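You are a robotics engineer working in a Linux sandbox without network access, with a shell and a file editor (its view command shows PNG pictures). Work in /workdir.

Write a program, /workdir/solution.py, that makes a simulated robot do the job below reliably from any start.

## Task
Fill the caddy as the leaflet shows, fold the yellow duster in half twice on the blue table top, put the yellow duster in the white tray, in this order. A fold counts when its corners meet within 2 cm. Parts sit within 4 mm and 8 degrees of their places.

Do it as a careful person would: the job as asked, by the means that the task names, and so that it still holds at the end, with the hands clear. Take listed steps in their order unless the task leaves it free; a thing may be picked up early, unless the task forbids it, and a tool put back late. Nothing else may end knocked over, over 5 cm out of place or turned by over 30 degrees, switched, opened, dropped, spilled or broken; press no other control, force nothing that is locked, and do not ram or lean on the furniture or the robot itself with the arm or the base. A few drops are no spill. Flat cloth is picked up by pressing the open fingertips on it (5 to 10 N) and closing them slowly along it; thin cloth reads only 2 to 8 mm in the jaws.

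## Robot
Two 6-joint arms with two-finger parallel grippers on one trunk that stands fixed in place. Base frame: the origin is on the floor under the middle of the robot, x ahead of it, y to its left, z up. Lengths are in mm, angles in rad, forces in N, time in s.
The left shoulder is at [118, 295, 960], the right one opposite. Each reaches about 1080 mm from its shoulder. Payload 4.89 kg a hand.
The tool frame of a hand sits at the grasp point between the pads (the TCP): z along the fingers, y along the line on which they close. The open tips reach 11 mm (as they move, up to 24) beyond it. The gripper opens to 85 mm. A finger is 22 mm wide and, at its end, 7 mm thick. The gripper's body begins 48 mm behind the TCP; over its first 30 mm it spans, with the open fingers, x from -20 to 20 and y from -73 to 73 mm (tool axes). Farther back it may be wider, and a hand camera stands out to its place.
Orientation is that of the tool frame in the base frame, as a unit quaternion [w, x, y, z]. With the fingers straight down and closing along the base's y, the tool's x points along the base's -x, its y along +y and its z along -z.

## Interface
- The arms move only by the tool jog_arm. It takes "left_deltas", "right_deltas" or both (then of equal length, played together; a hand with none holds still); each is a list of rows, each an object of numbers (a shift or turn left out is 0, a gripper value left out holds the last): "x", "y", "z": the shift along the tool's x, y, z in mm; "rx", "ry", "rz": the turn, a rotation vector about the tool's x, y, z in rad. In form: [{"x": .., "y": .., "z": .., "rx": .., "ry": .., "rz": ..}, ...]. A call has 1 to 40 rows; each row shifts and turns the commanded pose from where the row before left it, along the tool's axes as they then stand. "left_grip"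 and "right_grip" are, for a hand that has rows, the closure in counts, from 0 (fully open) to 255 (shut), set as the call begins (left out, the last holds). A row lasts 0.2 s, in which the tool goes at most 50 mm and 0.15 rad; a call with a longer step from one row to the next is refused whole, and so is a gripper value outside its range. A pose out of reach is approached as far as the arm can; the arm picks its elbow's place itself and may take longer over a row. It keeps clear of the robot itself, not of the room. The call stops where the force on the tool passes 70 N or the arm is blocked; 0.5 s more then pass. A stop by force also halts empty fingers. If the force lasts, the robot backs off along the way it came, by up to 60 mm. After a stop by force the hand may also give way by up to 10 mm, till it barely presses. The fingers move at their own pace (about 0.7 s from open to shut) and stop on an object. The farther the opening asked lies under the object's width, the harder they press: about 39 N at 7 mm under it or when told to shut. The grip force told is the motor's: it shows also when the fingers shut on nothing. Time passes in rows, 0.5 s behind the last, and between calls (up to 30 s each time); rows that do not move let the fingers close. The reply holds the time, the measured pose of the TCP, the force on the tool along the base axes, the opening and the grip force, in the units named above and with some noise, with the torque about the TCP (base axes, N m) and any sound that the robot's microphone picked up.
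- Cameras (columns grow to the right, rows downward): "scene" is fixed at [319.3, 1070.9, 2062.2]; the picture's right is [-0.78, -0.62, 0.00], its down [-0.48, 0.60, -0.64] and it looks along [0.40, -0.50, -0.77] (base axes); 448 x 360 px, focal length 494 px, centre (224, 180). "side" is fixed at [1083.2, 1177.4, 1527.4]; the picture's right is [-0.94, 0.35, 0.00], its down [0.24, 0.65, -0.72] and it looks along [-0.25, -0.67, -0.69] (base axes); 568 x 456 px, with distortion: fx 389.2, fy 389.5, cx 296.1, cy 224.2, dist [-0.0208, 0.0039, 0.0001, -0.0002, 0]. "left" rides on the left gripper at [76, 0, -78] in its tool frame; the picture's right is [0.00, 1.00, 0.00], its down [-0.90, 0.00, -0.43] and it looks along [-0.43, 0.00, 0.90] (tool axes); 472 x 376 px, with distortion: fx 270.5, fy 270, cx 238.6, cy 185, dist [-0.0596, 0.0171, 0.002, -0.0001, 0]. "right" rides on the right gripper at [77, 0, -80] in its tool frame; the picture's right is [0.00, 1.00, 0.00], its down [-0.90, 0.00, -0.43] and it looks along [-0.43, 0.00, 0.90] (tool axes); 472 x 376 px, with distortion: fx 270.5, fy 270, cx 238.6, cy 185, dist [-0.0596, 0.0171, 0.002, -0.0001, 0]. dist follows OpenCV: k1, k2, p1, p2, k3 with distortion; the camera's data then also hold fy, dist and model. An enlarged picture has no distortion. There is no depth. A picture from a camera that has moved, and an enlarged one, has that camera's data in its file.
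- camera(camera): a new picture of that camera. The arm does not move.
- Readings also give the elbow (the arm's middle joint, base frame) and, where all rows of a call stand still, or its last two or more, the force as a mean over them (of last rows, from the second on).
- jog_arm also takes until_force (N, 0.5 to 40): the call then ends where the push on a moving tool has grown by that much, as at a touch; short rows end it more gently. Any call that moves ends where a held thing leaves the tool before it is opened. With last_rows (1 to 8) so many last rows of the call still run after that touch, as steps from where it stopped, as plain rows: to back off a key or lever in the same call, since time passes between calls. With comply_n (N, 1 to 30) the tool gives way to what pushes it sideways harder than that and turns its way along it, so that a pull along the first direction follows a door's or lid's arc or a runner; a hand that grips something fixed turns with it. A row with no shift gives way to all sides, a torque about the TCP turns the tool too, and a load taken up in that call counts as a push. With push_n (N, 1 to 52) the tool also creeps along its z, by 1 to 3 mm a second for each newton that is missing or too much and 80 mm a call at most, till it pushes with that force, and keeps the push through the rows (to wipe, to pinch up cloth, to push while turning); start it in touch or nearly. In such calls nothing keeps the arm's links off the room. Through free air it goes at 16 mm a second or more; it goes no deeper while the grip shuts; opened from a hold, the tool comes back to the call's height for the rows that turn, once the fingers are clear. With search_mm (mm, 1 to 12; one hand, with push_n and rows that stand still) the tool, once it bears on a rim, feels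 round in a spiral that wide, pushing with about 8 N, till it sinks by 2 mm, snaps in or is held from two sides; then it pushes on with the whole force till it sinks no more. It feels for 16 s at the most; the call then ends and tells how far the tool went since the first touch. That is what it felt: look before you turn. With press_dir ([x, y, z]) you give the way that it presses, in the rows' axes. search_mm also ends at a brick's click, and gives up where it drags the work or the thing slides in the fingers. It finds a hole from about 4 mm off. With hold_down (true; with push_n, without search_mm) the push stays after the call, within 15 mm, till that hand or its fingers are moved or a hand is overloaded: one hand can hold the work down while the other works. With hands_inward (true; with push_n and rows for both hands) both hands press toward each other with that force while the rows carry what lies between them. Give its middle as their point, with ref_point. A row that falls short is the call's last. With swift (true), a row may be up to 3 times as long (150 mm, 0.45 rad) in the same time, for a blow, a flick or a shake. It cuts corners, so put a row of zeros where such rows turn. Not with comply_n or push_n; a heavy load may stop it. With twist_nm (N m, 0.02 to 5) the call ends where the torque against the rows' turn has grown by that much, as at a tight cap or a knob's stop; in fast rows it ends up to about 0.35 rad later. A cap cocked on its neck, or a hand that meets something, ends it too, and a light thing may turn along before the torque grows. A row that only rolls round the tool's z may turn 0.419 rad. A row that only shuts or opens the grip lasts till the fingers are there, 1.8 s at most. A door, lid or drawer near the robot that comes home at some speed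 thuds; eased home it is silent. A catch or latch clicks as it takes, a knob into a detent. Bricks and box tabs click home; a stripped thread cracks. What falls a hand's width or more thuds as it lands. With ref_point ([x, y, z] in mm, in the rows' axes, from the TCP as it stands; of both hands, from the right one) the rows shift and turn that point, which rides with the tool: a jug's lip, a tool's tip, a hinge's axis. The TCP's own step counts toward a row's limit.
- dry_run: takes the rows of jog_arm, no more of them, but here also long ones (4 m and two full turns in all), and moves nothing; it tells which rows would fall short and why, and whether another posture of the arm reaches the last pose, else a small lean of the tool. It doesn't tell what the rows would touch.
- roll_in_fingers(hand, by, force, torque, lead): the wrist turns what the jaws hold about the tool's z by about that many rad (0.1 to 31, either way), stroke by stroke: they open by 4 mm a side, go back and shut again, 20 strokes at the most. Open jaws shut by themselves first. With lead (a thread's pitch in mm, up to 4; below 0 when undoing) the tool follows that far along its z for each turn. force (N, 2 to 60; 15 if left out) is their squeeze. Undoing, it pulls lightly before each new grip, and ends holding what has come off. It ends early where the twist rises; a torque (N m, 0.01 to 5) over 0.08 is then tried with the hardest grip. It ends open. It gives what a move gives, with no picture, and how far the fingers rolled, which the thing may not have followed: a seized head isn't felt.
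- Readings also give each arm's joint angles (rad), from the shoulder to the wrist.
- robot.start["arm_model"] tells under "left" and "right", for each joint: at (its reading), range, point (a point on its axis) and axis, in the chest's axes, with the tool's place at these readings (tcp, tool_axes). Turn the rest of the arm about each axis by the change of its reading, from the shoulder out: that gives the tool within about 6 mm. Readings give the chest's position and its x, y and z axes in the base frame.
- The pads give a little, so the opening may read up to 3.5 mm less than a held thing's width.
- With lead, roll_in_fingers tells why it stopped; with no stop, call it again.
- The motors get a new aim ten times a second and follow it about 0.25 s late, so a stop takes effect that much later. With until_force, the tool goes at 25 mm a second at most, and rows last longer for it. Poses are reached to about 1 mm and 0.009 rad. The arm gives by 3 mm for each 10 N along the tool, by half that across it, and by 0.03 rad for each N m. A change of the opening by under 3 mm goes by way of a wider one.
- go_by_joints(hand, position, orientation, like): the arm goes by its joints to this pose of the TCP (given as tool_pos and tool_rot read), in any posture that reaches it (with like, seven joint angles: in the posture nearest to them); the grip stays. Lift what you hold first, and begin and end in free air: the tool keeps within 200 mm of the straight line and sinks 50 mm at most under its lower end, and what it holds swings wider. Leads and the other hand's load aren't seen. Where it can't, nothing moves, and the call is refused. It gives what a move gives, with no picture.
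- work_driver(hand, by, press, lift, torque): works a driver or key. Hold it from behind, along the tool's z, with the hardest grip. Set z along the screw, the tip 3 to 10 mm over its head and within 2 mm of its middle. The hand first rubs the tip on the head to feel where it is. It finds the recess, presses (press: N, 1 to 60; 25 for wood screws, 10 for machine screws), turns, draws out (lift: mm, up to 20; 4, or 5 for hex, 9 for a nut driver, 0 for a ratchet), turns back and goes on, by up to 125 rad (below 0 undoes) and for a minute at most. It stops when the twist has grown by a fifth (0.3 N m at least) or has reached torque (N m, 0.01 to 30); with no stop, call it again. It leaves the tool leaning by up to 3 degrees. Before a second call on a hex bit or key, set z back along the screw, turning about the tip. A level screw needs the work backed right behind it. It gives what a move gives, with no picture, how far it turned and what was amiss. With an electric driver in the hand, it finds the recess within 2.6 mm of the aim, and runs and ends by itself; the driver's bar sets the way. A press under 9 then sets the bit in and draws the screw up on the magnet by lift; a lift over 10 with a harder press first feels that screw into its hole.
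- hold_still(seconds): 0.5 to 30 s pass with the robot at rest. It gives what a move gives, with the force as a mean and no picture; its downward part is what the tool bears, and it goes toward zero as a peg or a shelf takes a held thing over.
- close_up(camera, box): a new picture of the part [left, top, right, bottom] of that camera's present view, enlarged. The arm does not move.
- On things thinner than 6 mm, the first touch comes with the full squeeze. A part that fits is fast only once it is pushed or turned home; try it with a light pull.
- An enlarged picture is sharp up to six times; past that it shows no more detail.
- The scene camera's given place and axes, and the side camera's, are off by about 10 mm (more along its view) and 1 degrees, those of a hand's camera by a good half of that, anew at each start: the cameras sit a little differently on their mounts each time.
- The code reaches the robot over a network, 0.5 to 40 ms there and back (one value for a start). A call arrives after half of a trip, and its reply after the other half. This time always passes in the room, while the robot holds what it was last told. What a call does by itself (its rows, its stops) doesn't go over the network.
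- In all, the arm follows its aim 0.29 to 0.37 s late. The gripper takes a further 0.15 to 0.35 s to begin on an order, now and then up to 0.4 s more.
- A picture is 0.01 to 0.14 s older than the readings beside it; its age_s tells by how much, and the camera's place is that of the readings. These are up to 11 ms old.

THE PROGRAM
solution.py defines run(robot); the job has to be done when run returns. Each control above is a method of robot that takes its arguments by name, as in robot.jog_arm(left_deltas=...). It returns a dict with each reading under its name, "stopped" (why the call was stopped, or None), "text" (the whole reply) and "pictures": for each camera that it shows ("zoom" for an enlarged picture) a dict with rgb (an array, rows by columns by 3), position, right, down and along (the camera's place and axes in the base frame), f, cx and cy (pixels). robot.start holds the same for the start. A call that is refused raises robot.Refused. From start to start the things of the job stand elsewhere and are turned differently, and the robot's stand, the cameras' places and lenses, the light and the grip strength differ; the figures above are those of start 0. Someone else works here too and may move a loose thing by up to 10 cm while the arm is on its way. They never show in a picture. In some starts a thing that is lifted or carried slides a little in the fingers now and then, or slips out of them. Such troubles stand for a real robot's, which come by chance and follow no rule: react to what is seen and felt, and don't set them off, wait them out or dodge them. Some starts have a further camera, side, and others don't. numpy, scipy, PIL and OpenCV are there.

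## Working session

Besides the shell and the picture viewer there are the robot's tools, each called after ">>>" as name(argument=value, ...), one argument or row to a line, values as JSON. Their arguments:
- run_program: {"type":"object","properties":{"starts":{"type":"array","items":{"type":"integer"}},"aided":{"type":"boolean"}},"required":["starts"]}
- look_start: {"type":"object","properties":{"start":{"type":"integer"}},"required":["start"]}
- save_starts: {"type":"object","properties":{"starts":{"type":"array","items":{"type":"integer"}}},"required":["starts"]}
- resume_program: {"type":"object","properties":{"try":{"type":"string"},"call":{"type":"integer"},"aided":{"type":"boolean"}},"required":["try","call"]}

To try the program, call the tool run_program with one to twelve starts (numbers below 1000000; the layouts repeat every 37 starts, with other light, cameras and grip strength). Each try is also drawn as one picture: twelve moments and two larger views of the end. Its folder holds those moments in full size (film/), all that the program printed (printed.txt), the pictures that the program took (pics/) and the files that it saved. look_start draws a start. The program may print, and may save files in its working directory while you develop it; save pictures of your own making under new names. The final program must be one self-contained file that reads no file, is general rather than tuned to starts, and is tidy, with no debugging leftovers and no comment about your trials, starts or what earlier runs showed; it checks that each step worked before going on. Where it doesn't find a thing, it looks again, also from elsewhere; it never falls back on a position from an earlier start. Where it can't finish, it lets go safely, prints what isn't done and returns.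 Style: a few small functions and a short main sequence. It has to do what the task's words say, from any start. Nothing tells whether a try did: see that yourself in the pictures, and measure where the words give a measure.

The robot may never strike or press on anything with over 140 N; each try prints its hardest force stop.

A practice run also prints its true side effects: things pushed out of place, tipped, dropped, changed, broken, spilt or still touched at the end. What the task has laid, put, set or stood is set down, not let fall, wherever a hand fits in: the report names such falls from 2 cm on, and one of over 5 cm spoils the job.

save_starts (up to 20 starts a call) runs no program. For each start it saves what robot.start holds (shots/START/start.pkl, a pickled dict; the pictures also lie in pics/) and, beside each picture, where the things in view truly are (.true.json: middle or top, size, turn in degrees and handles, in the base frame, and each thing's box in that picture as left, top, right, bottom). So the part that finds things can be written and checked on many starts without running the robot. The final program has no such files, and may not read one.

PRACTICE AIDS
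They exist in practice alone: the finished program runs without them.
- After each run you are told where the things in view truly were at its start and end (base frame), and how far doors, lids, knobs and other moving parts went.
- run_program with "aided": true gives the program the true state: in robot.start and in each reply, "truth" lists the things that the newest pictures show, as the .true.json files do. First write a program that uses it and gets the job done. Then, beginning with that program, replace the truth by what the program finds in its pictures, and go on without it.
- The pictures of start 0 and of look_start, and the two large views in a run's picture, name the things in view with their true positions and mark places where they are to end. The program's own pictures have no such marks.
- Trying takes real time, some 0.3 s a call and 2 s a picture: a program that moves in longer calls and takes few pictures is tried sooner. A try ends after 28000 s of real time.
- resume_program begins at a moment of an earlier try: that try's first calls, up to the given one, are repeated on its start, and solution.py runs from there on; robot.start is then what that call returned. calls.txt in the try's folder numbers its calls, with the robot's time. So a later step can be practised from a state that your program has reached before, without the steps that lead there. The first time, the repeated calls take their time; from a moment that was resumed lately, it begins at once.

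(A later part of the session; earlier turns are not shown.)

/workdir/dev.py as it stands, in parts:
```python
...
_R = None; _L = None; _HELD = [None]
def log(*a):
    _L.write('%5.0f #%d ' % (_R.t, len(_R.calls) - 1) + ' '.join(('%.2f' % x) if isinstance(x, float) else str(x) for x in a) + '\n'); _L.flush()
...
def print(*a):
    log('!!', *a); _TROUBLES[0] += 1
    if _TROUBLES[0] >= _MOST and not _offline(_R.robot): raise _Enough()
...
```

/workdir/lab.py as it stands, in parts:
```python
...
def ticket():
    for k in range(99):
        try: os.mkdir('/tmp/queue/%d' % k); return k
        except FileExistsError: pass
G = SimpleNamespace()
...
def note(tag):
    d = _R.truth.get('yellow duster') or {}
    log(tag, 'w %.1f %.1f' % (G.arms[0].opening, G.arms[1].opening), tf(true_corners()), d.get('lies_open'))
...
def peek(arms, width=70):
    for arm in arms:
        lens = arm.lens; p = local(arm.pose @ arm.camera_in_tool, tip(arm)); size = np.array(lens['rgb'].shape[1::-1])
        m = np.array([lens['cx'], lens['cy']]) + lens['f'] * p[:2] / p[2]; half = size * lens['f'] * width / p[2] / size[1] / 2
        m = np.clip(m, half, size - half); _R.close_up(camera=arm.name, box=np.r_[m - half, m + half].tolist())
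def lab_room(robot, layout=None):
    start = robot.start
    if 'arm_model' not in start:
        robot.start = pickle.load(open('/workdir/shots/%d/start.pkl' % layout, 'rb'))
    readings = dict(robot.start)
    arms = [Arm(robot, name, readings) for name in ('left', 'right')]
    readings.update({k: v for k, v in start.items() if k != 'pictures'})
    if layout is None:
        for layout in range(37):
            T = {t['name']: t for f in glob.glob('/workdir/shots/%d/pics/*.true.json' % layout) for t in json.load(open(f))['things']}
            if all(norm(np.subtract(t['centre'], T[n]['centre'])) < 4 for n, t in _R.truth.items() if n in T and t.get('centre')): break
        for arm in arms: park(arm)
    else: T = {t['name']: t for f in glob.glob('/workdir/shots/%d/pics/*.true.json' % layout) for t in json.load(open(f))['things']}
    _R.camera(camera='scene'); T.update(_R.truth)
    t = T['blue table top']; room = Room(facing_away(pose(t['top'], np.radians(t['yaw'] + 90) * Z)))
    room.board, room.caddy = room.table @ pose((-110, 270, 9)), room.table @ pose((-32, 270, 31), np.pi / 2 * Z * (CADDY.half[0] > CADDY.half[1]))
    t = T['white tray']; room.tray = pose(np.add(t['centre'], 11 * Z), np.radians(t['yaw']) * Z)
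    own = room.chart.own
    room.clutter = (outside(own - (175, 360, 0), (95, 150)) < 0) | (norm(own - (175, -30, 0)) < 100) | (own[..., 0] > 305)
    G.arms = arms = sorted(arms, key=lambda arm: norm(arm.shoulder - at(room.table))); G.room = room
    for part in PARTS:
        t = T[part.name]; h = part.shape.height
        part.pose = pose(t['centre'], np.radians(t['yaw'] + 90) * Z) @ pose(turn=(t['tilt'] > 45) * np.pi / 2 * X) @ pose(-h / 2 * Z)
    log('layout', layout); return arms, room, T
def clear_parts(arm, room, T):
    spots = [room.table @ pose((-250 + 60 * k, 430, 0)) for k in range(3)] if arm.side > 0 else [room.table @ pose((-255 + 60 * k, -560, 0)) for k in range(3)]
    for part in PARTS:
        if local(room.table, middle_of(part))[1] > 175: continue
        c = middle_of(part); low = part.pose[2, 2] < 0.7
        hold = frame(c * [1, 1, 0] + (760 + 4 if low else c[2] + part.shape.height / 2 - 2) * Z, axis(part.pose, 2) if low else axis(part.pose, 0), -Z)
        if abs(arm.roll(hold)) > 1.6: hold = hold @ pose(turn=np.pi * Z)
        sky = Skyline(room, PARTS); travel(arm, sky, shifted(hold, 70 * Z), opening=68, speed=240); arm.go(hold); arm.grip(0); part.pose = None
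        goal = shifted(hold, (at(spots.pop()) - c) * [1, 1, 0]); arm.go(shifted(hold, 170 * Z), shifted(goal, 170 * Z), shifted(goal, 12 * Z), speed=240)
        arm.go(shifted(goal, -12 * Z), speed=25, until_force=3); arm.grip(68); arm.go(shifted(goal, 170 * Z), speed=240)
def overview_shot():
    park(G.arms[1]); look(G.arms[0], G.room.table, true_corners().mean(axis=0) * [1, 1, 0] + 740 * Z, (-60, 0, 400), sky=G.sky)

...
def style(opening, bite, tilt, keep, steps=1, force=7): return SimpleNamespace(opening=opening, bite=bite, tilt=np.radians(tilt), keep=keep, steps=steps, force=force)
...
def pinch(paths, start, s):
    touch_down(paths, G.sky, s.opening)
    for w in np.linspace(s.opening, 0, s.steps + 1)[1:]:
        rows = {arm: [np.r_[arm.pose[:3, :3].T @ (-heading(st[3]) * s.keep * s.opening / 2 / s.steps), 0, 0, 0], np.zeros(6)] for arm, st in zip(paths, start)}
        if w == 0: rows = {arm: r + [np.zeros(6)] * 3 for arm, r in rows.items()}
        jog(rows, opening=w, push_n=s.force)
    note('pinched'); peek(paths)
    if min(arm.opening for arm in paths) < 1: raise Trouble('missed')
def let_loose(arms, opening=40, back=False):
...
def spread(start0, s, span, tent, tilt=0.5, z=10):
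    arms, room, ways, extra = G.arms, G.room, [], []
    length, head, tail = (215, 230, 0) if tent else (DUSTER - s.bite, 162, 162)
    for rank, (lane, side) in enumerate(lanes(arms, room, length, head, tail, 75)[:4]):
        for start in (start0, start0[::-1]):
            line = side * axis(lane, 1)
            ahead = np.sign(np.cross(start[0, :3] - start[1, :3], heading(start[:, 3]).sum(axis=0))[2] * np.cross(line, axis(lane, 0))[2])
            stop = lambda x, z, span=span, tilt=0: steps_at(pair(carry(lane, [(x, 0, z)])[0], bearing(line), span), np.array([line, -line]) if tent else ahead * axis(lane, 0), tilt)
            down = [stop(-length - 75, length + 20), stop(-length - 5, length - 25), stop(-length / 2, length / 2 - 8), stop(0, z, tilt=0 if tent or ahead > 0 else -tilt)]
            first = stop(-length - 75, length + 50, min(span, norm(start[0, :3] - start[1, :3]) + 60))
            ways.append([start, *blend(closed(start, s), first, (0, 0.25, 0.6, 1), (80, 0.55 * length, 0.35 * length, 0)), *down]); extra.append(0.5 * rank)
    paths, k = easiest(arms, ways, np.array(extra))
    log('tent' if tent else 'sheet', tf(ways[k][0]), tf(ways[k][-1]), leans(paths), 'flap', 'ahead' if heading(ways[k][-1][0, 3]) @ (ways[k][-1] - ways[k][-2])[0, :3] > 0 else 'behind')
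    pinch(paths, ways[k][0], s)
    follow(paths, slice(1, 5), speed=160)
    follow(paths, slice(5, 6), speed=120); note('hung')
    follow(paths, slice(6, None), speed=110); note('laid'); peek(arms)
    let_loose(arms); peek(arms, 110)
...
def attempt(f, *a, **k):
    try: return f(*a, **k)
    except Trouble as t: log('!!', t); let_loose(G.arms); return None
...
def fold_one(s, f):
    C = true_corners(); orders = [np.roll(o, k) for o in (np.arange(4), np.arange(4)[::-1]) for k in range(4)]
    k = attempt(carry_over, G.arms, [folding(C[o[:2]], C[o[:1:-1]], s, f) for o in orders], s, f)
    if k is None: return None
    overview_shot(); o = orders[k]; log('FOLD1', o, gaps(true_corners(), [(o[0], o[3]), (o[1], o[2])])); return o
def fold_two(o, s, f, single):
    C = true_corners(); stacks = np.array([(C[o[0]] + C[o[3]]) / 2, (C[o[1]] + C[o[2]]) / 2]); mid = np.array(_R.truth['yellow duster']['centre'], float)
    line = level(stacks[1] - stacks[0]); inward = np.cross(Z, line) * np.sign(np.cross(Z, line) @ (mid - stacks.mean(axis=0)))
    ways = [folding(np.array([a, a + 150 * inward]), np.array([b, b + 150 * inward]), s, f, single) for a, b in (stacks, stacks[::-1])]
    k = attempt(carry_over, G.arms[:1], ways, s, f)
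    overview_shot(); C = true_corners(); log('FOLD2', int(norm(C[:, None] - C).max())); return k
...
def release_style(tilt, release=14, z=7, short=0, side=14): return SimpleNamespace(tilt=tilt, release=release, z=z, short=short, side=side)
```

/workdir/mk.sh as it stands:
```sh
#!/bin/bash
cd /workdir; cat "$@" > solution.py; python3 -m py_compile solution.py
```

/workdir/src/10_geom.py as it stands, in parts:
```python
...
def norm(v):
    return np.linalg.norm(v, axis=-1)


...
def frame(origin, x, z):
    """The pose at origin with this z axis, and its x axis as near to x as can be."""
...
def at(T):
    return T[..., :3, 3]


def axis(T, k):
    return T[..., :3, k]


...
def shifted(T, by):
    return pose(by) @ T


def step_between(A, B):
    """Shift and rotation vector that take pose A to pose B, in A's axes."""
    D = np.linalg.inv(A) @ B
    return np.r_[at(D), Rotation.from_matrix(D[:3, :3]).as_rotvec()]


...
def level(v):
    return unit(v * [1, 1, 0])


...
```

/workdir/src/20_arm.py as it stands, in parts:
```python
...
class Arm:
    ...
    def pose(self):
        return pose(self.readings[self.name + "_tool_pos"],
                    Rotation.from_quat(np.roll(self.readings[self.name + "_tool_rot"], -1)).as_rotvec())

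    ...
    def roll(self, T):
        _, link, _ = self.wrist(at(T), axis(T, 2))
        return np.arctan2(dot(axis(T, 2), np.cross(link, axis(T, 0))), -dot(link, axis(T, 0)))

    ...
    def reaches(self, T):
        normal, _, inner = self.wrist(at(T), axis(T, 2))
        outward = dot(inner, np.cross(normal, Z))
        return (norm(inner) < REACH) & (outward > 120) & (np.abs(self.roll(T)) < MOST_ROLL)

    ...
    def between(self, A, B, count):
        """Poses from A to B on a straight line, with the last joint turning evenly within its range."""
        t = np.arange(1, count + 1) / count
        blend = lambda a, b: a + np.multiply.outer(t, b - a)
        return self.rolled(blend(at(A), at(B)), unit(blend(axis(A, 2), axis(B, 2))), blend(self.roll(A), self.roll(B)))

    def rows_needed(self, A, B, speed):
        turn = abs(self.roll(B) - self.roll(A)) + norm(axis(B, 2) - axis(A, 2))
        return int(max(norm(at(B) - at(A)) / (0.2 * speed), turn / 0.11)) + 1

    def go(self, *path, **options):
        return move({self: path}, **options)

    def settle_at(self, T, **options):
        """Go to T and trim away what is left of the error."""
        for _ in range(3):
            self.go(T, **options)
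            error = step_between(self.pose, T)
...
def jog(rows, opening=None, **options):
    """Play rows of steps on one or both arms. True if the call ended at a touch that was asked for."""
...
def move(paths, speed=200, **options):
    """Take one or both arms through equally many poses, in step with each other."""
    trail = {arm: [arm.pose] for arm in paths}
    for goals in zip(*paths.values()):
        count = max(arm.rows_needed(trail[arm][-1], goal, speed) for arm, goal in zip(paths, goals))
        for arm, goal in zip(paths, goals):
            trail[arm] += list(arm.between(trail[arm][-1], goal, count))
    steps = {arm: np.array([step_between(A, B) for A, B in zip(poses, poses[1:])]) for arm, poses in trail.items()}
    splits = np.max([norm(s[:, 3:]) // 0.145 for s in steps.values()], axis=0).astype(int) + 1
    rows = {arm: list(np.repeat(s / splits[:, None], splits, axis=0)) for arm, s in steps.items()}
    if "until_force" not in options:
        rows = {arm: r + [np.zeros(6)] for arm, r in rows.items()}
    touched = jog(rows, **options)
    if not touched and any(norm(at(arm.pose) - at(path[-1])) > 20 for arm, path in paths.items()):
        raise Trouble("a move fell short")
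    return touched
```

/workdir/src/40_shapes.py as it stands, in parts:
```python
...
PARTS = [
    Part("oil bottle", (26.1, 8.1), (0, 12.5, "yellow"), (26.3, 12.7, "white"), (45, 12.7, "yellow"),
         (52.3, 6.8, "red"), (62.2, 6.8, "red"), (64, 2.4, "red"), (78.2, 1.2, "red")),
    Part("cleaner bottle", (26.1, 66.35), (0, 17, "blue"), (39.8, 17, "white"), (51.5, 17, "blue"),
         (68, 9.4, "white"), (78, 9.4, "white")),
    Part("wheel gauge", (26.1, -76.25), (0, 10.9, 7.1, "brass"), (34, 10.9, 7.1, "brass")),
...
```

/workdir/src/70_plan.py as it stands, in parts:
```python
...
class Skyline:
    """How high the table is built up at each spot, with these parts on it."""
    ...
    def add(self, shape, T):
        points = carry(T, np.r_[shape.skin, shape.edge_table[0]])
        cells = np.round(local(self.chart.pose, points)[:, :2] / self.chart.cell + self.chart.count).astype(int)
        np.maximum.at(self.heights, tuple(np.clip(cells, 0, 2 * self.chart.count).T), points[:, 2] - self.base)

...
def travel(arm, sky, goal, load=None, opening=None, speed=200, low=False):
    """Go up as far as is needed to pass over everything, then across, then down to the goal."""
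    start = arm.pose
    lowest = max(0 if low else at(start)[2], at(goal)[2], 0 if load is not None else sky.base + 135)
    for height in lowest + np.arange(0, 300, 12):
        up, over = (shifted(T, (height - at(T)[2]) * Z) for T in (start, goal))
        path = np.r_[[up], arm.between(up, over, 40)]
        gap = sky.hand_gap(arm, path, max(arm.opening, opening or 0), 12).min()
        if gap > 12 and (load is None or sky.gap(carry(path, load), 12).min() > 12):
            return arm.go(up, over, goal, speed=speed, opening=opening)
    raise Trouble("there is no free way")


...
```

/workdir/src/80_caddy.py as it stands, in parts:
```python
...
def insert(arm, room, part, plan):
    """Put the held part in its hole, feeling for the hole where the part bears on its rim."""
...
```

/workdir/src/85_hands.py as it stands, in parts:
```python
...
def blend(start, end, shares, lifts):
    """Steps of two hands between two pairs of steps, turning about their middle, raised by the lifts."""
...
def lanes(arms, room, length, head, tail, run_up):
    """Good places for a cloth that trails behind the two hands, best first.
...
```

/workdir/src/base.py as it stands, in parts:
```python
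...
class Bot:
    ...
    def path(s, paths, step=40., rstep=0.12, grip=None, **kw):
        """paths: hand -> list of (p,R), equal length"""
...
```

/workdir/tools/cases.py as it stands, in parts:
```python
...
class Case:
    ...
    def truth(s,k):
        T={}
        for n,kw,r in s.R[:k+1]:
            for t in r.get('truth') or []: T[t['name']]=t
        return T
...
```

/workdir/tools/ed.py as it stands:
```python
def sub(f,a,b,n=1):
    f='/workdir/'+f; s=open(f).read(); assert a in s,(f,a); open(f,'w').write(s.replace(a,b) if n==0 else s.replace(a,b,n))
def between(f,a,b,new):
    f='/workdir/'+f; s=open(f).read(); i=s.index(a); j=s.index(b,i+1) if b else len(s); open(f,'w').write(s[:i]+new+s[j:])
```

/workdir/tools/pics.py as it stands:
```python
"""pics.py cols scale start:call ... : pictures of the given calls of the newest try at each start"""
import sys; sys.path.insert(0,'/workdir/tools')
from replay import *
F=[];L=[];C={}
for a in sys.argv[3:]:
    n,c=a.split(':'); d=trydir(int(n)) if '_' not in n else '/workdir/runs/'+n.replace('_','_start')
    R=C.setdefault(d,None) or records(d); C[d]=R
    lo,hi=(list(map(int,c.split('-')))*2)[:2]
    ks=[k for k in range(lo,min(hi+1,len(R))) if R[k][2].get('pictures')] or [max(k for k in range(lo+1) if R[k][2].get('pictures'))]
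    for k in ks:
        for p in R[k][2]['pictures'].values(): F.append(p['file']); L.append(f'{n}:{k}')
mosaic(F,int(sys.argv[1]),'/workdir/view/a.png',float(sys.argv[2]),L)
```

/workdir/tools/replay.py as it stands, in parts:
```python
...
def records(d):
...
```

```bash
cd /workdir; python3 - <<'EOF'
import sys; sys.path.insert(0,'tools')
from replay import *
import glob
for d in ['runs/021_start17','runs/021_start91','runs/021_start52','runs/021_start89','runs/019_start176','runs/019_start191','runs/019_start170']:
    R=records(d); 
    for a in('left','right'):
        print(d[5:],a,' '.join('%d:%.1f/%d'%(k,r[a+'_grip_width'],r[a+'_gripper_force']) for k,(n,kw,r) in enumerate(R) if n=='jog_arm' and a+'_deltas' in kw and r.get(a+'_grip_width',99)<9)[:420])
EOF
python3 tools/pics.py 4 0.8 17:48 91:48 52:48 52:59-70 89:57-68
```

```text
021_start17 left 32:1.8/37 35:2.6/37 36:2.6/37 37:2.6/37 57:3.2/8 60:2.5/5 61:0.0/27
021_start17 right 32:2.2/37 35:2.0/37 36:2.0/37 37:2.0/38 57:5.9/29 60:4.0/23 61:4.0/23
021_start91 left 32:2.3/20 35:2.3/21 36:2.3/20 37:2.3/20 60:0.0/16 80:1.9/20 83:1.5/20 84:1.5/20 85:1.5/20 109:7.5/0 110:2.3/15 132:3.2/4 135:3.2/4
021_start91 right 32:2.9/20 35:2.5/20 36:2.5/20 37:2.5/20 60:3.0/7 80:2.9/5 83:2.9/4 84:2.9/4 85:2.9/4 110:0.2/0 132:8.5/18 135:8.5/18
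021_start52 left 32:2.5/26 35:2.5/26 36:2.5/26 37:2.5/26 58:2.9/5 61:2.8/5 62:2.8/5 63:2.6/5
021_start52 right 32:2.9/27 35:2.9/26 36:2.9/26 37:2.9/26 58:2.6/26 61:2.6/26 62:2.6/26 63:2.6/27
021_start89 left 30:2.8/14 33:2.8/14 34:2.8/14 35:2.8/14 56:4.1/3 59:1.9/29 60:1.9/29 61:1.9/29
021_start89 right 30:2.3/30 33:2.1/29 34:2.1/29 35:2.1/29 56:2.4/30 59:2.4/29 60:2.4/29 61:2.4/30
019_start176 left 166:2.4/7 192:2.6/8 219:2.4/5 246:1.8/42 247:1.8/42 248:1.8/42 249:1.8/42 276:3.5/43
019_start176 right 165:3.9/42 191:7.7/32 218:8.1/29 245:7.4/30 247:3.6/15 248:3.6/16 249:3.6/15 275:0.0/35
019_start191 left 144:2.0/30 145:2.0/30 146:2.0/31 147:2.0/30 148:2.0/30 149:2.0/31 150:2.0/30 151:2.0/30 152:2.0/30 153:2.0/31 154:2.0/30 155:2.0/30 182:2.7/30 183:2.7/30 184:2.7/30 185:2.7/30 211:2.7/31 238:2.4/30 239:2.4/31 240:2.4/30 241:2.4/31 268:2.8/31 269:2.8/30 321:7.5/26 322:4.4/30
019_start191 right 143:3.6/30 145:3.6/30 146:3.6/30 147:3.6/30 148:3.6/30 149:3.6/31 150:3.6/30 151:3.6/30 152:3.6/30 153:3.6/31 154:3.6/30 155:3.6/30 181:3.1/30 183:3.1/30 184:3.1/30 185:3.1/31 210:3.1/10 237:2.0/30 239:2.0/31 240:2.0/30 241:2.5/30 267:3.2/30 269:3.2/30 320:2.7/30 322:2.6/31 343:7.3/25 344:4.0/30 345:4.0/30
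019_start170 left 135:0.0/24 161:0.4/34 187:0.0/27 214:0.0/27 240:0.3/33
019_start170 right 136:2.6/6 162:2.6/9 188:2.6/33 215:4.3/11 241:3.8/9
```

View /workdir/view/a.png

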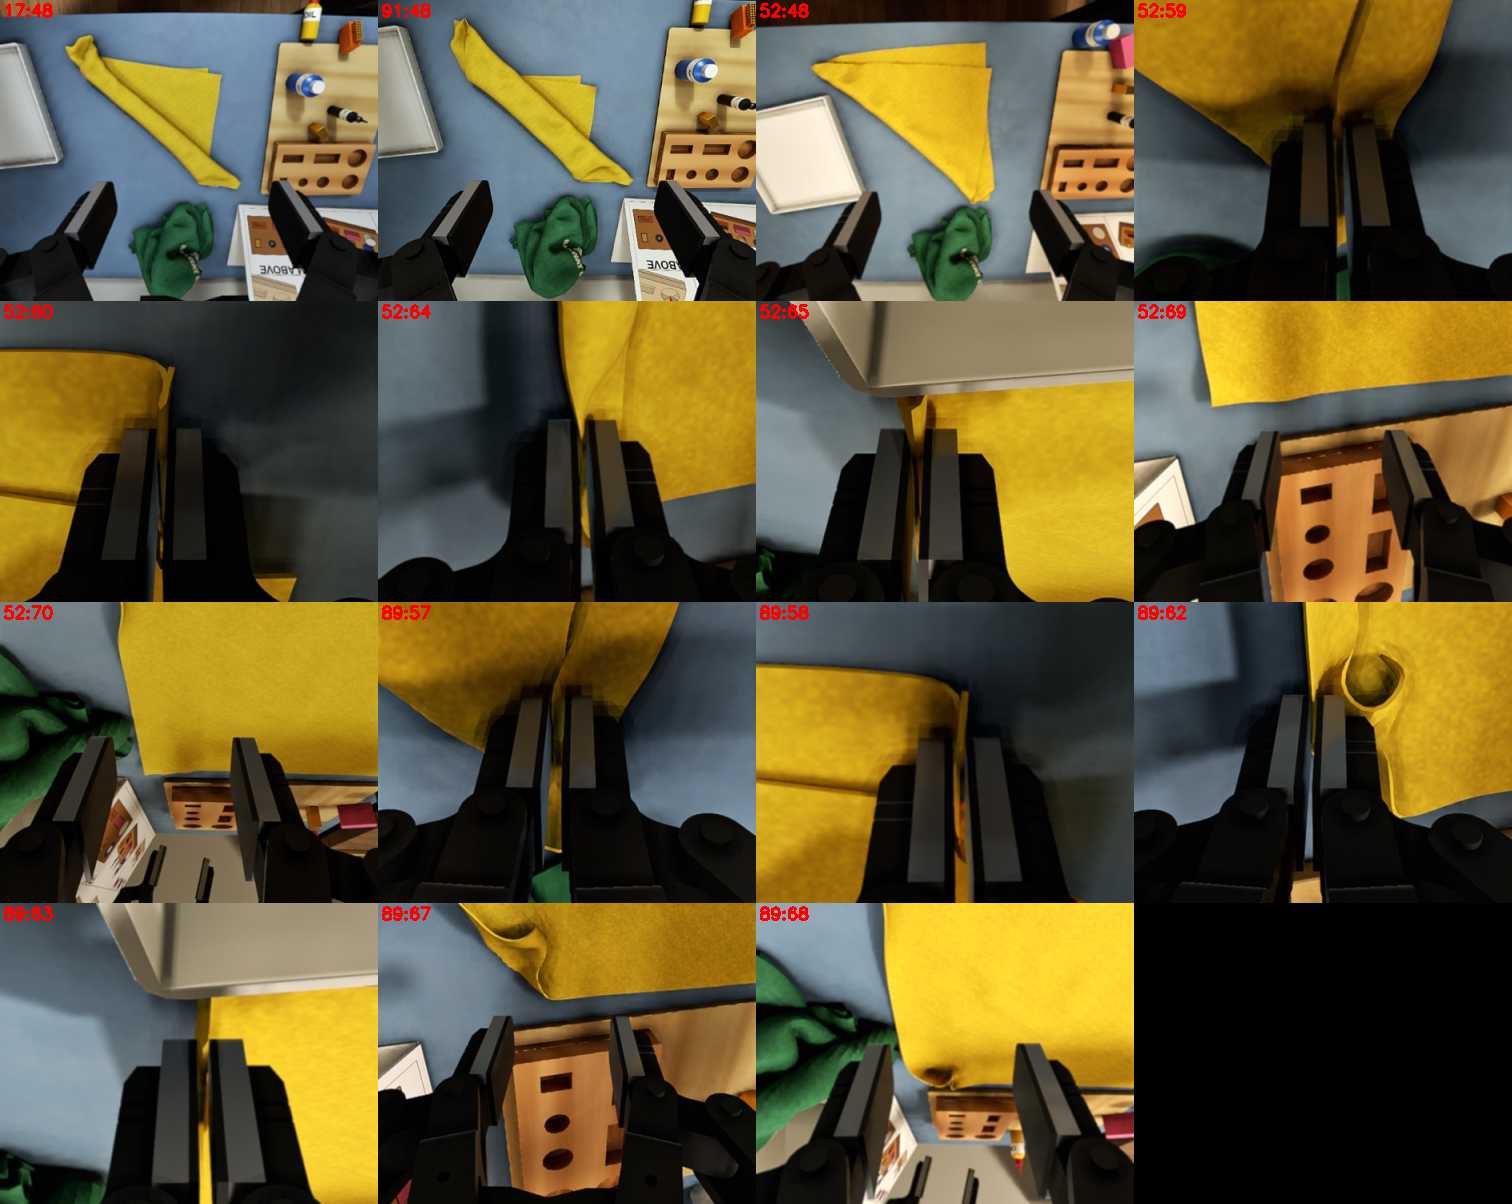

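```bash
cd /workdir; python3 - <<'EOF'
import sys; sys.path.insert(0,'tools')
from ed import *
between('src/20_arm.py','    def rows_needed(self, A, B, speed):','    def go(self','''    def rows_needed(self, A, B, speed):
        turns = Rotation.from_matrix(np.r_[[A], self.between(A, B, 20)][:, :3, :3])
        fastest = 20 * (turns[:-1].inv() * turns[1:]).magnitude().max()
        return int(max(norm(at(B) - at(A)) / (0.2 * speed), fastest / 0.135)) + 1

    def within_reach(self, T):
        """The pose, drawn toward the shoulder as far as it takes to reach it."""
        poses = shifted(T, np.outer(np.arange(0, 200, 5), level(self.shoulder - at(T))))
        return poses[np.argmax(self.reaches(poses))]

''')
between('src/20_arm.py','    steps = {arm: np.array([step_between','    if "until_force" not in options','''    rows = {arm: [step_between(A, B) for A, B in zip(poses, poses[1:])] for arm, poses in trail.items()}
''')
sub('src/70_plan.py','''        up, over = (shifted(T, (height - at(T)[2]) * Z) for T in (start, goal))
''','''        up, over = (arm.within_reach(shifted(T, (height - at(T)[2]) * Z)) for T in (start, goal))
''')
sub('lab.py','''    note('pinched'); peek(paths)
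''','''    weak = [arm for arm in paths if arm.readings[arm.name + '_gripper_force'] < 12]
    if weak:
        before = [(a.opening, a.readings[a.name + '_gripper_force']) for a in weak]; jog({arm: [np.zeros(6)] for arm in weak}, opening=0)
        log('  weak', before, [(a.opening, a.readings[a.name + '_gripper_force']) for a in weak])
    note('pinched'); peek(paths)
''')
sub('lab.py',"t = T['white tray']; room.tray = pose(np.add(t['centre'], 11 * Z)","t = T['white tray inside']; room.tray = pose(np.add(t['top'], 18 * Z)")
sub('lab.py',"            ways.append([start, *blend(closed","            if tent and np.cross(start[0, :3] - start[1, :3], start[0, :3] - _R.truth['yellow duster']['centre'])[2] * np.cross(line, axis(lane, 0))[2] < 0: continue\n            ways.append([start, *blend(closed")
sub('lab.py',"enumerate(lanes(arms, room, length, head, tail, 75)[:4])","enumerate(lanes(arms, room, length, head, tail, 75)[:6])")
sub('lab.py',"        if abs(arm.roll(hold)) > 1.6: hold = hold @ pose(turn=np.pi * Z)\n","        if abs(arm.roll(hold)) > 1.6: hold = hold @ pose(turn=np.pi * Z)\n        if not arm.reaches(shifted(hold, 170 * Z)): hold = frame(at(hold), axis(hold, 0), -Z + 0.3 * axis(hold, 0) * np.sign(axis(hold, 0) @ (at(hold) - arm.shoulder)))\n")
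sub('lab.py',"arm.go(shifted(hold, 170 * Z), shifted(goal","arm.go(arm.within_reach(shifted(hold, 170 * Z)), shifted(goal")
EOF
cat > exp.py <<'EOF'

STYLES = [style(30, 24, 7, 0), style(36, 28, 7, 1, 3)]
def _run(robot):
    k = ticket(); s = STYLES[k % 2]; f = release_style(45); log('variant', k)
    arms, room, T = lab_room(robot, 15)
    G.sky = Skyline(room, PARTS); overview_shot(); note('flat')
    o = fold_one(s, f)
    if o is None: return
    if fold_two(o, s, f, (45, 75)[k % 2]) is not None: attempt(lift_test, style(44, 40, 8, 0))
EOF
python3 /tmp/t.py | grep -v force | grep "tent\|lay\|!!"; ./mk.sh src/[0-9]*.py dev.py lab.py exp.py; rm -rf /tmp/queue; mkdir /tmp/queue; chmod 777 /tmp/queue
```

```text
layout 22
tent [[-215,20,0],[-86,-89,0]] [[21,21,10],[-261,-261,10]] [0,0,0,0,0,0,0,0,15] [23,23,15,0,0,0,0,0,0] flap behind
layout 20
tent [[-215,20,0],[-86,-89,0]] [[21,21,10],[-261,-261,10]] [0,0,0,0,0,0,0,0,0] [23,23,15,0,8,0,0,0,0] flap behind
layout 17
tent [[-87,-90,0],[-216,19,0]] [[21,-173,10],[-261,109,10]] [15,0,8,0,0,17,0,0,0] [15,15,8,0,8,8,0,0,0] flap behind
```

>>> resume_program(
  try="021_start52",
  call=70,
  aided=true,
)

```text
start 52: the program ran to its end; ended at 133 s after 0 calls; force stops 0; side effects: none; picture: runs/022_start52/film.png
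truly, at the start (base frame, mm): cleaner bottle middle [593.0, 442.0, 779.0], turned -50.0 degrees; oil bottle middle [611.0, 381.0, 779.0], turned -110.0 degrees; graphite tube middle [730.0, 525.0, 794.0], turned -90.0 degrees; wheel gauge middle [678.0, 523.0, 766.0], turned 179.0 degrees; grease pot middle [706.0, 424.0, 766.0], turned 86.0 degrees; abrasive block middle [617.0, 504.0, 765.0], turned -155.0 degrees; wheel brush middle [604.0, 748.0, 758.0], turned -70.0 degrees; yellow duster middle [723.0, 195.0, 758.0], its own corners [[765.0, 220.0, 741.0], [810.0, 153.0, 763.0], [641.0, 191.0, 741.0], [654.0, 284.0, 741.0]], 23% lying open; blue table top top [880.0, 250.0, 740.0], turned -90.0 degrees; white tray inside top [815.0, -98.0, 744.0], turned -80.0 degrees; white tray middle [815.0, -98.0, 751.0], turned -80.0 degrees
truly, at the end (base frame, mm): cleaner bottle middle [593.0, 442.0, 779.0], turned -50.0 degrees; oil bottle middle [750.0, 680.0, 779.0], turned -110.0 degrees; graphite tube middle [730.0, 525.0, 794.0], turned -90.0 degrees; wheel gauge middle [678.0, 523.0, 766.0], turned 179.0 degrees; grease pot middle [690.0, 680.0, 757.0], turned 86.0 degrees; abrasive block middle [617.0, 504.0, 765.0], turned -155.0 degrees; wheel brush middle [604.0, 748.0, 758.0], turned -70.0 degrees; yellow duster middle [764.0, 214.0, 741.0], its own corners [[915.0, 45.0, 758.0], [596.0, 57.0, 741.0], [603.0, 386.0, 741.0], [937.0, 372.0, 751.0]], 99% lying open; blue table top top [880.0, 250.0, 740.0], turned -90.0 degrees; white tray inside top [815.0, -98.0, 744.0], turned -80.0 degrees; track care caddy middle [848.0, 520.0, 760.0], turned -90.0 degrees; white tray middle [815.0, -98.0, 751.0], turned -80.0 degrees; green t-shirt middle [1049.0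, 220.0, 775.0], its own corners (two of the hem, then the upper outer ends) [[968.0, 225.0, 742.0], [1044.0, 243.0, 741.0], [1065.0, 122.0, 741.0], [988.0, 293.0, 743.0]], the middle of its top edge [1141.0, 167.0, 742.0], 18% lying open; small parts board middle [765.0, 520.0, 744.0], turned -90.0 degrees; caddy leaflet middle [1060.0, 624.0, 873.0], turned -89.0 degrees
```

>>> resume_program(
  try="021_start52",
  call=70,
  aided=true,
)

```text
start 52: the program ran to its end; ended at 133 s after 0 calls; force stops 0; side effects: none; picture: runs/023_start52/film.png
truly, at the start (base frame, mm): cleaner bottle middle [593.0, 442.0, 779.0], turned -50.0 degrees; oil bottle middle [611.0, 381.0, 779.0], turned -110.0 degrees; graphite tube middle [730.0, 525.0, 794.0], turned -90.0 degrees; wheel gauge middle [678.0, 523.0, 766.0], turned 179.0 degrees; grease pot middle [706.0, 424.0, 766.0], turned 86.0 degrees; abrasive block middle [617.0, 504.0, 765.0], turned -155.0 degrees; wheel brush middle [604.0, 748.0, 758.0], turned -70.0 degrees; yellow duster middle [723.0, 195.0, 758.0], its own corners [[765.0, 220.0, 741.0], [810.0, 153.0, 763.0], [641.0, 191.0, 741.0], [654.0, 284.0, 741.0]], 23% lying open; blue table top top [880.0, 250.0, 740.0], turned -90.0 degrees; white tray inside top [815.0, -98.0, 744.0], turned -80.0 degrees; white tray middle [815.0, -98.0, 751.0], turned -80.0 degrees
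truly, at the end (base frame, mm): cleaner bottle middle [593.0, 442.0, 779.0], turned -50.0 degrees; oil bottle middle [750.0, 680.0, 779.0], turned -110.0 degrees; graphite tube middle [730.0, 525.0, 794.0], turned -90.0 degrees; wheel gauge middle [678.0, 523.0, 766.0], turned 179.0 degrees; grease pot middle [690.0, 680.0, 757.0], turned 86.0 degrees; abrasive block middle [617.0, 504.0, 765.0], turned -155.0 degrees; wheel brush middle [604.0, 748.0, 758.0], turned -70.0 degrees; yellow duster middle [764.0, 214.0, 741.0], its own corners [[915.0, 45.0, 758.0], [596.0, 57.0, 741.0], [603.0, 386.0, 741.0], [937.0, 372.0, 751.0]], 99% lying open; blue table top top [880.0, 250.0, 740.0], turned -90.0 degrees; track care caddy middle [848.0, 520.0, 760.0], turned -90.0 degrees; white tray middle [815.0, -98.0, 751.0], turned -80.0 degrees; green t-shirt middle [1049.0, 220.0, 775.0], its own corners (two of the hem, then the upper outer ends) [[968.0, 225.0, 742.0], [1044.0, 243.0, 741.0], [1065.0, 122.0, 741.0], [988.0, 293.0, 743.0]], the middle of its top edge [1141.0, 167.0, 742.0], 18% lying open; small parts board middle [765.0, 520.0, 744.0], turned -90.0 degrees; caddy leaflet middle [1060.0, 624.0, 873.0], turned -89.0 degrees
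```

```bash
cd /workdir; ls -ld --time-style=full-iso /tmp/queue/* | cut -c30-; for d in $(ls -d runs/02[2-9]*); do echo == $d; cut -c1-200 $d/log.txt; done
```

```text
 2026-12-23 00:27:07.807845517 +0000 /tmp/queue/0
 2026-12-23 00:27:39.642379874 +0000 /tmp/queue/1
== runs/022_start52
  132 #0 variant 0
  132 #0 Traceback (most recent call last):
  File "solution.py", line 1422, in run
    try: _run(_R)
         ~~~~^^^^
  File "solution.py", line 1598, in _run
    arms, room, T = lab_room(robot, 15)
                    ~~~~~~~~^^^^^^^^^^^
  File "solution.py", line 1452, in lab_room
    arms = [Arm(robot, name, readings) for name in ('left', 'right')]
            ~~~^^^^^^^^^^^^^^^^^^^^^^^
  File "solution.py", line 136, in __init__
    self.lens = lens = robot.start["pictures"][name]
                       ~~~~~~~~~~~~~~~~~~~~~~~^^^^^^
KeyError: 'left'

  132 #0 end, cpu 0.63
== runs/023_start52
  132 #0 variant 1
  132 #0 Traceback (most recent call last):
  File "solution.py", line 1422, in run
    try: _run(_R)
         ~~~~^^^^
  File "solution.py", line 1598, in _run
    arms, room, T = lab_room(robot, 15)
                    ~~~~~~~~^^^^^^^^^^^
  File "solution.py", line 1452, in lab_room
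    arms = [Arm(robot, name, readings) for name in ('left', 'right')]
            ~~~^^^^^^^^^^^^^^^^^^^^^^^
  File "solution.py", line 136, in __init__
    self.lens = lens = robot.start["pictures"][name]
                       ~~~~~~~~~~~~~~~~~~~~~~~^^^^^^
KeyError: 'left'

  132 #0 end, cpu 0.52
```

```bash
cd /workdir; sed -i "s/    if 'arm_model' not in start:/    if layout is not None:/" lab.py; ./mk.sh src/[0-9]*.py dev.py lab.py exp.py; rm -rf /tmp/queue; mkdir /tmp/queue; chmod 777 /tmp/queue
```

```text
(no output)
```

>>> resume_program(
  try="021_start52",
  call=70,
  aided=true,
)

```text
start 52: the program ran to its end; ended at 167 s after 17 calls; force stops 0; side effects: none; picture: runs/024_start52/film.png
truly, at the start (base frame, mm): cleaner bottle middle [593.0, 442.0, 779.0], turned -50.0 degrees; oil bottle middle [611.0, 381.0, 779.0], turned -110.0 degrees; graphite tube middle [730.0, 525.0, 794.0], turned -90.0 degrees; wheel gauge middle [678.0, 523.0, 766.0], turned 179.0 degrees; grease pot middle [706.0, 424.0, 766.0], turned 86.0 degrees; abrasive block middle [617.0, 504.0, 765.0], turned -155.0 degrees; wheel brush middle [604.0, 748.0, 758.0], turned -70.0 degrees; yellow duster middle [723.0, 195.0, 758.0], its own corners [[765.0, 220.0, 741.0], [810.0, 153.0, 763.0], [641.0, 191.0, 741.0], [654.0, 284.0, 741.0]], 23% lying open; blue table top top [880.0, 250.0, 740.0], turned -90.0 degrees; white tray inside top [815.0, -98.0, 744.0], turned -80.0 degrees; white tray middle [815.0, -98.0, 751.0], turned -80.0 degrees
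truly, at the end (base frame, mm): cleaner bottle middle [593.0, 442.0, 779.0], turned -50.0 degrees; oil bottle middle [750.0, 680.0, 779.0], turned -110.0 degrees; graphite tube middle [730.0, 525.0, 794.0], turned -90.0 degrees; wheel gauge middle [678.0, 523.0, 766.0], turned 179.0 degrees; grease pot middle [690.0, 680.0, 757.0], turned 86.0 degrees; abrasive block middle [617.0, 504.0, 765.0], turned -155.0 degrees; wheel brush middle [604.0, 748.0, 758.0], turned -70.0 degrees; yellow duster middle [757.0, 206.0, 741.0], its own corners [[906.0, 32.0, 757.0], [590.0, 53.0, 741.0], [599.0, 382.0, 742.0], [932.0, 362.0, 751.0]], 99% lying open; blue table top top [880.0, 250.0, 740.0], turned -90.0 degrees; white tray inside top [815.0, -98.0, 744.0], turned -80.0 degrees; small parts board middle [765.0, 520.0, 744.0], turned -90.0 degrees; white tray middle [815.0, -98.0, 751.0], turned -80.0 degrees; track care caddy middle [848.0, 520.0, 760.0], turned -90.0 degrees
```

```bash
cd /workdir; cut -c1-200 runs/024*/log.txt; python3 tools/pics.py 5 0.66 52:0-200
```

```text
  132 #0 variant 0
  132 #1 layout 15
  143 #5 flat w 85.0 40.6 [[35,-205,18],[-284,-193,1],[-277,136,1],[57,122,11]] 0.99
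  143 #5 fold [[-268,120,0],[-275,-177,0]] [[32,106,7],[12,-186,7]] [7,6,2,11,22,20,13,0] [7,6,2,11,7,16,15,23]
  162 #12 pinched w 0.0 8.1 [[29,-220,15],[-277,-192,4],[-266,133,0],[55,109,11]] 0.97
  162 #14 !! missed
  167 #17 loose w 40.2 40.0 [[26,-218,17],[-290,-197,1],[-281,132,2],[52,112,11]] 0.99
  167 #17 end, cpu 1.65[ WARN:0@0.018] global loadsave.cpp:275 findDecoder imread_('/workdir/runs/024_start52/pics/000_zoom.png'): can't open/read file: check file path/integrity
```

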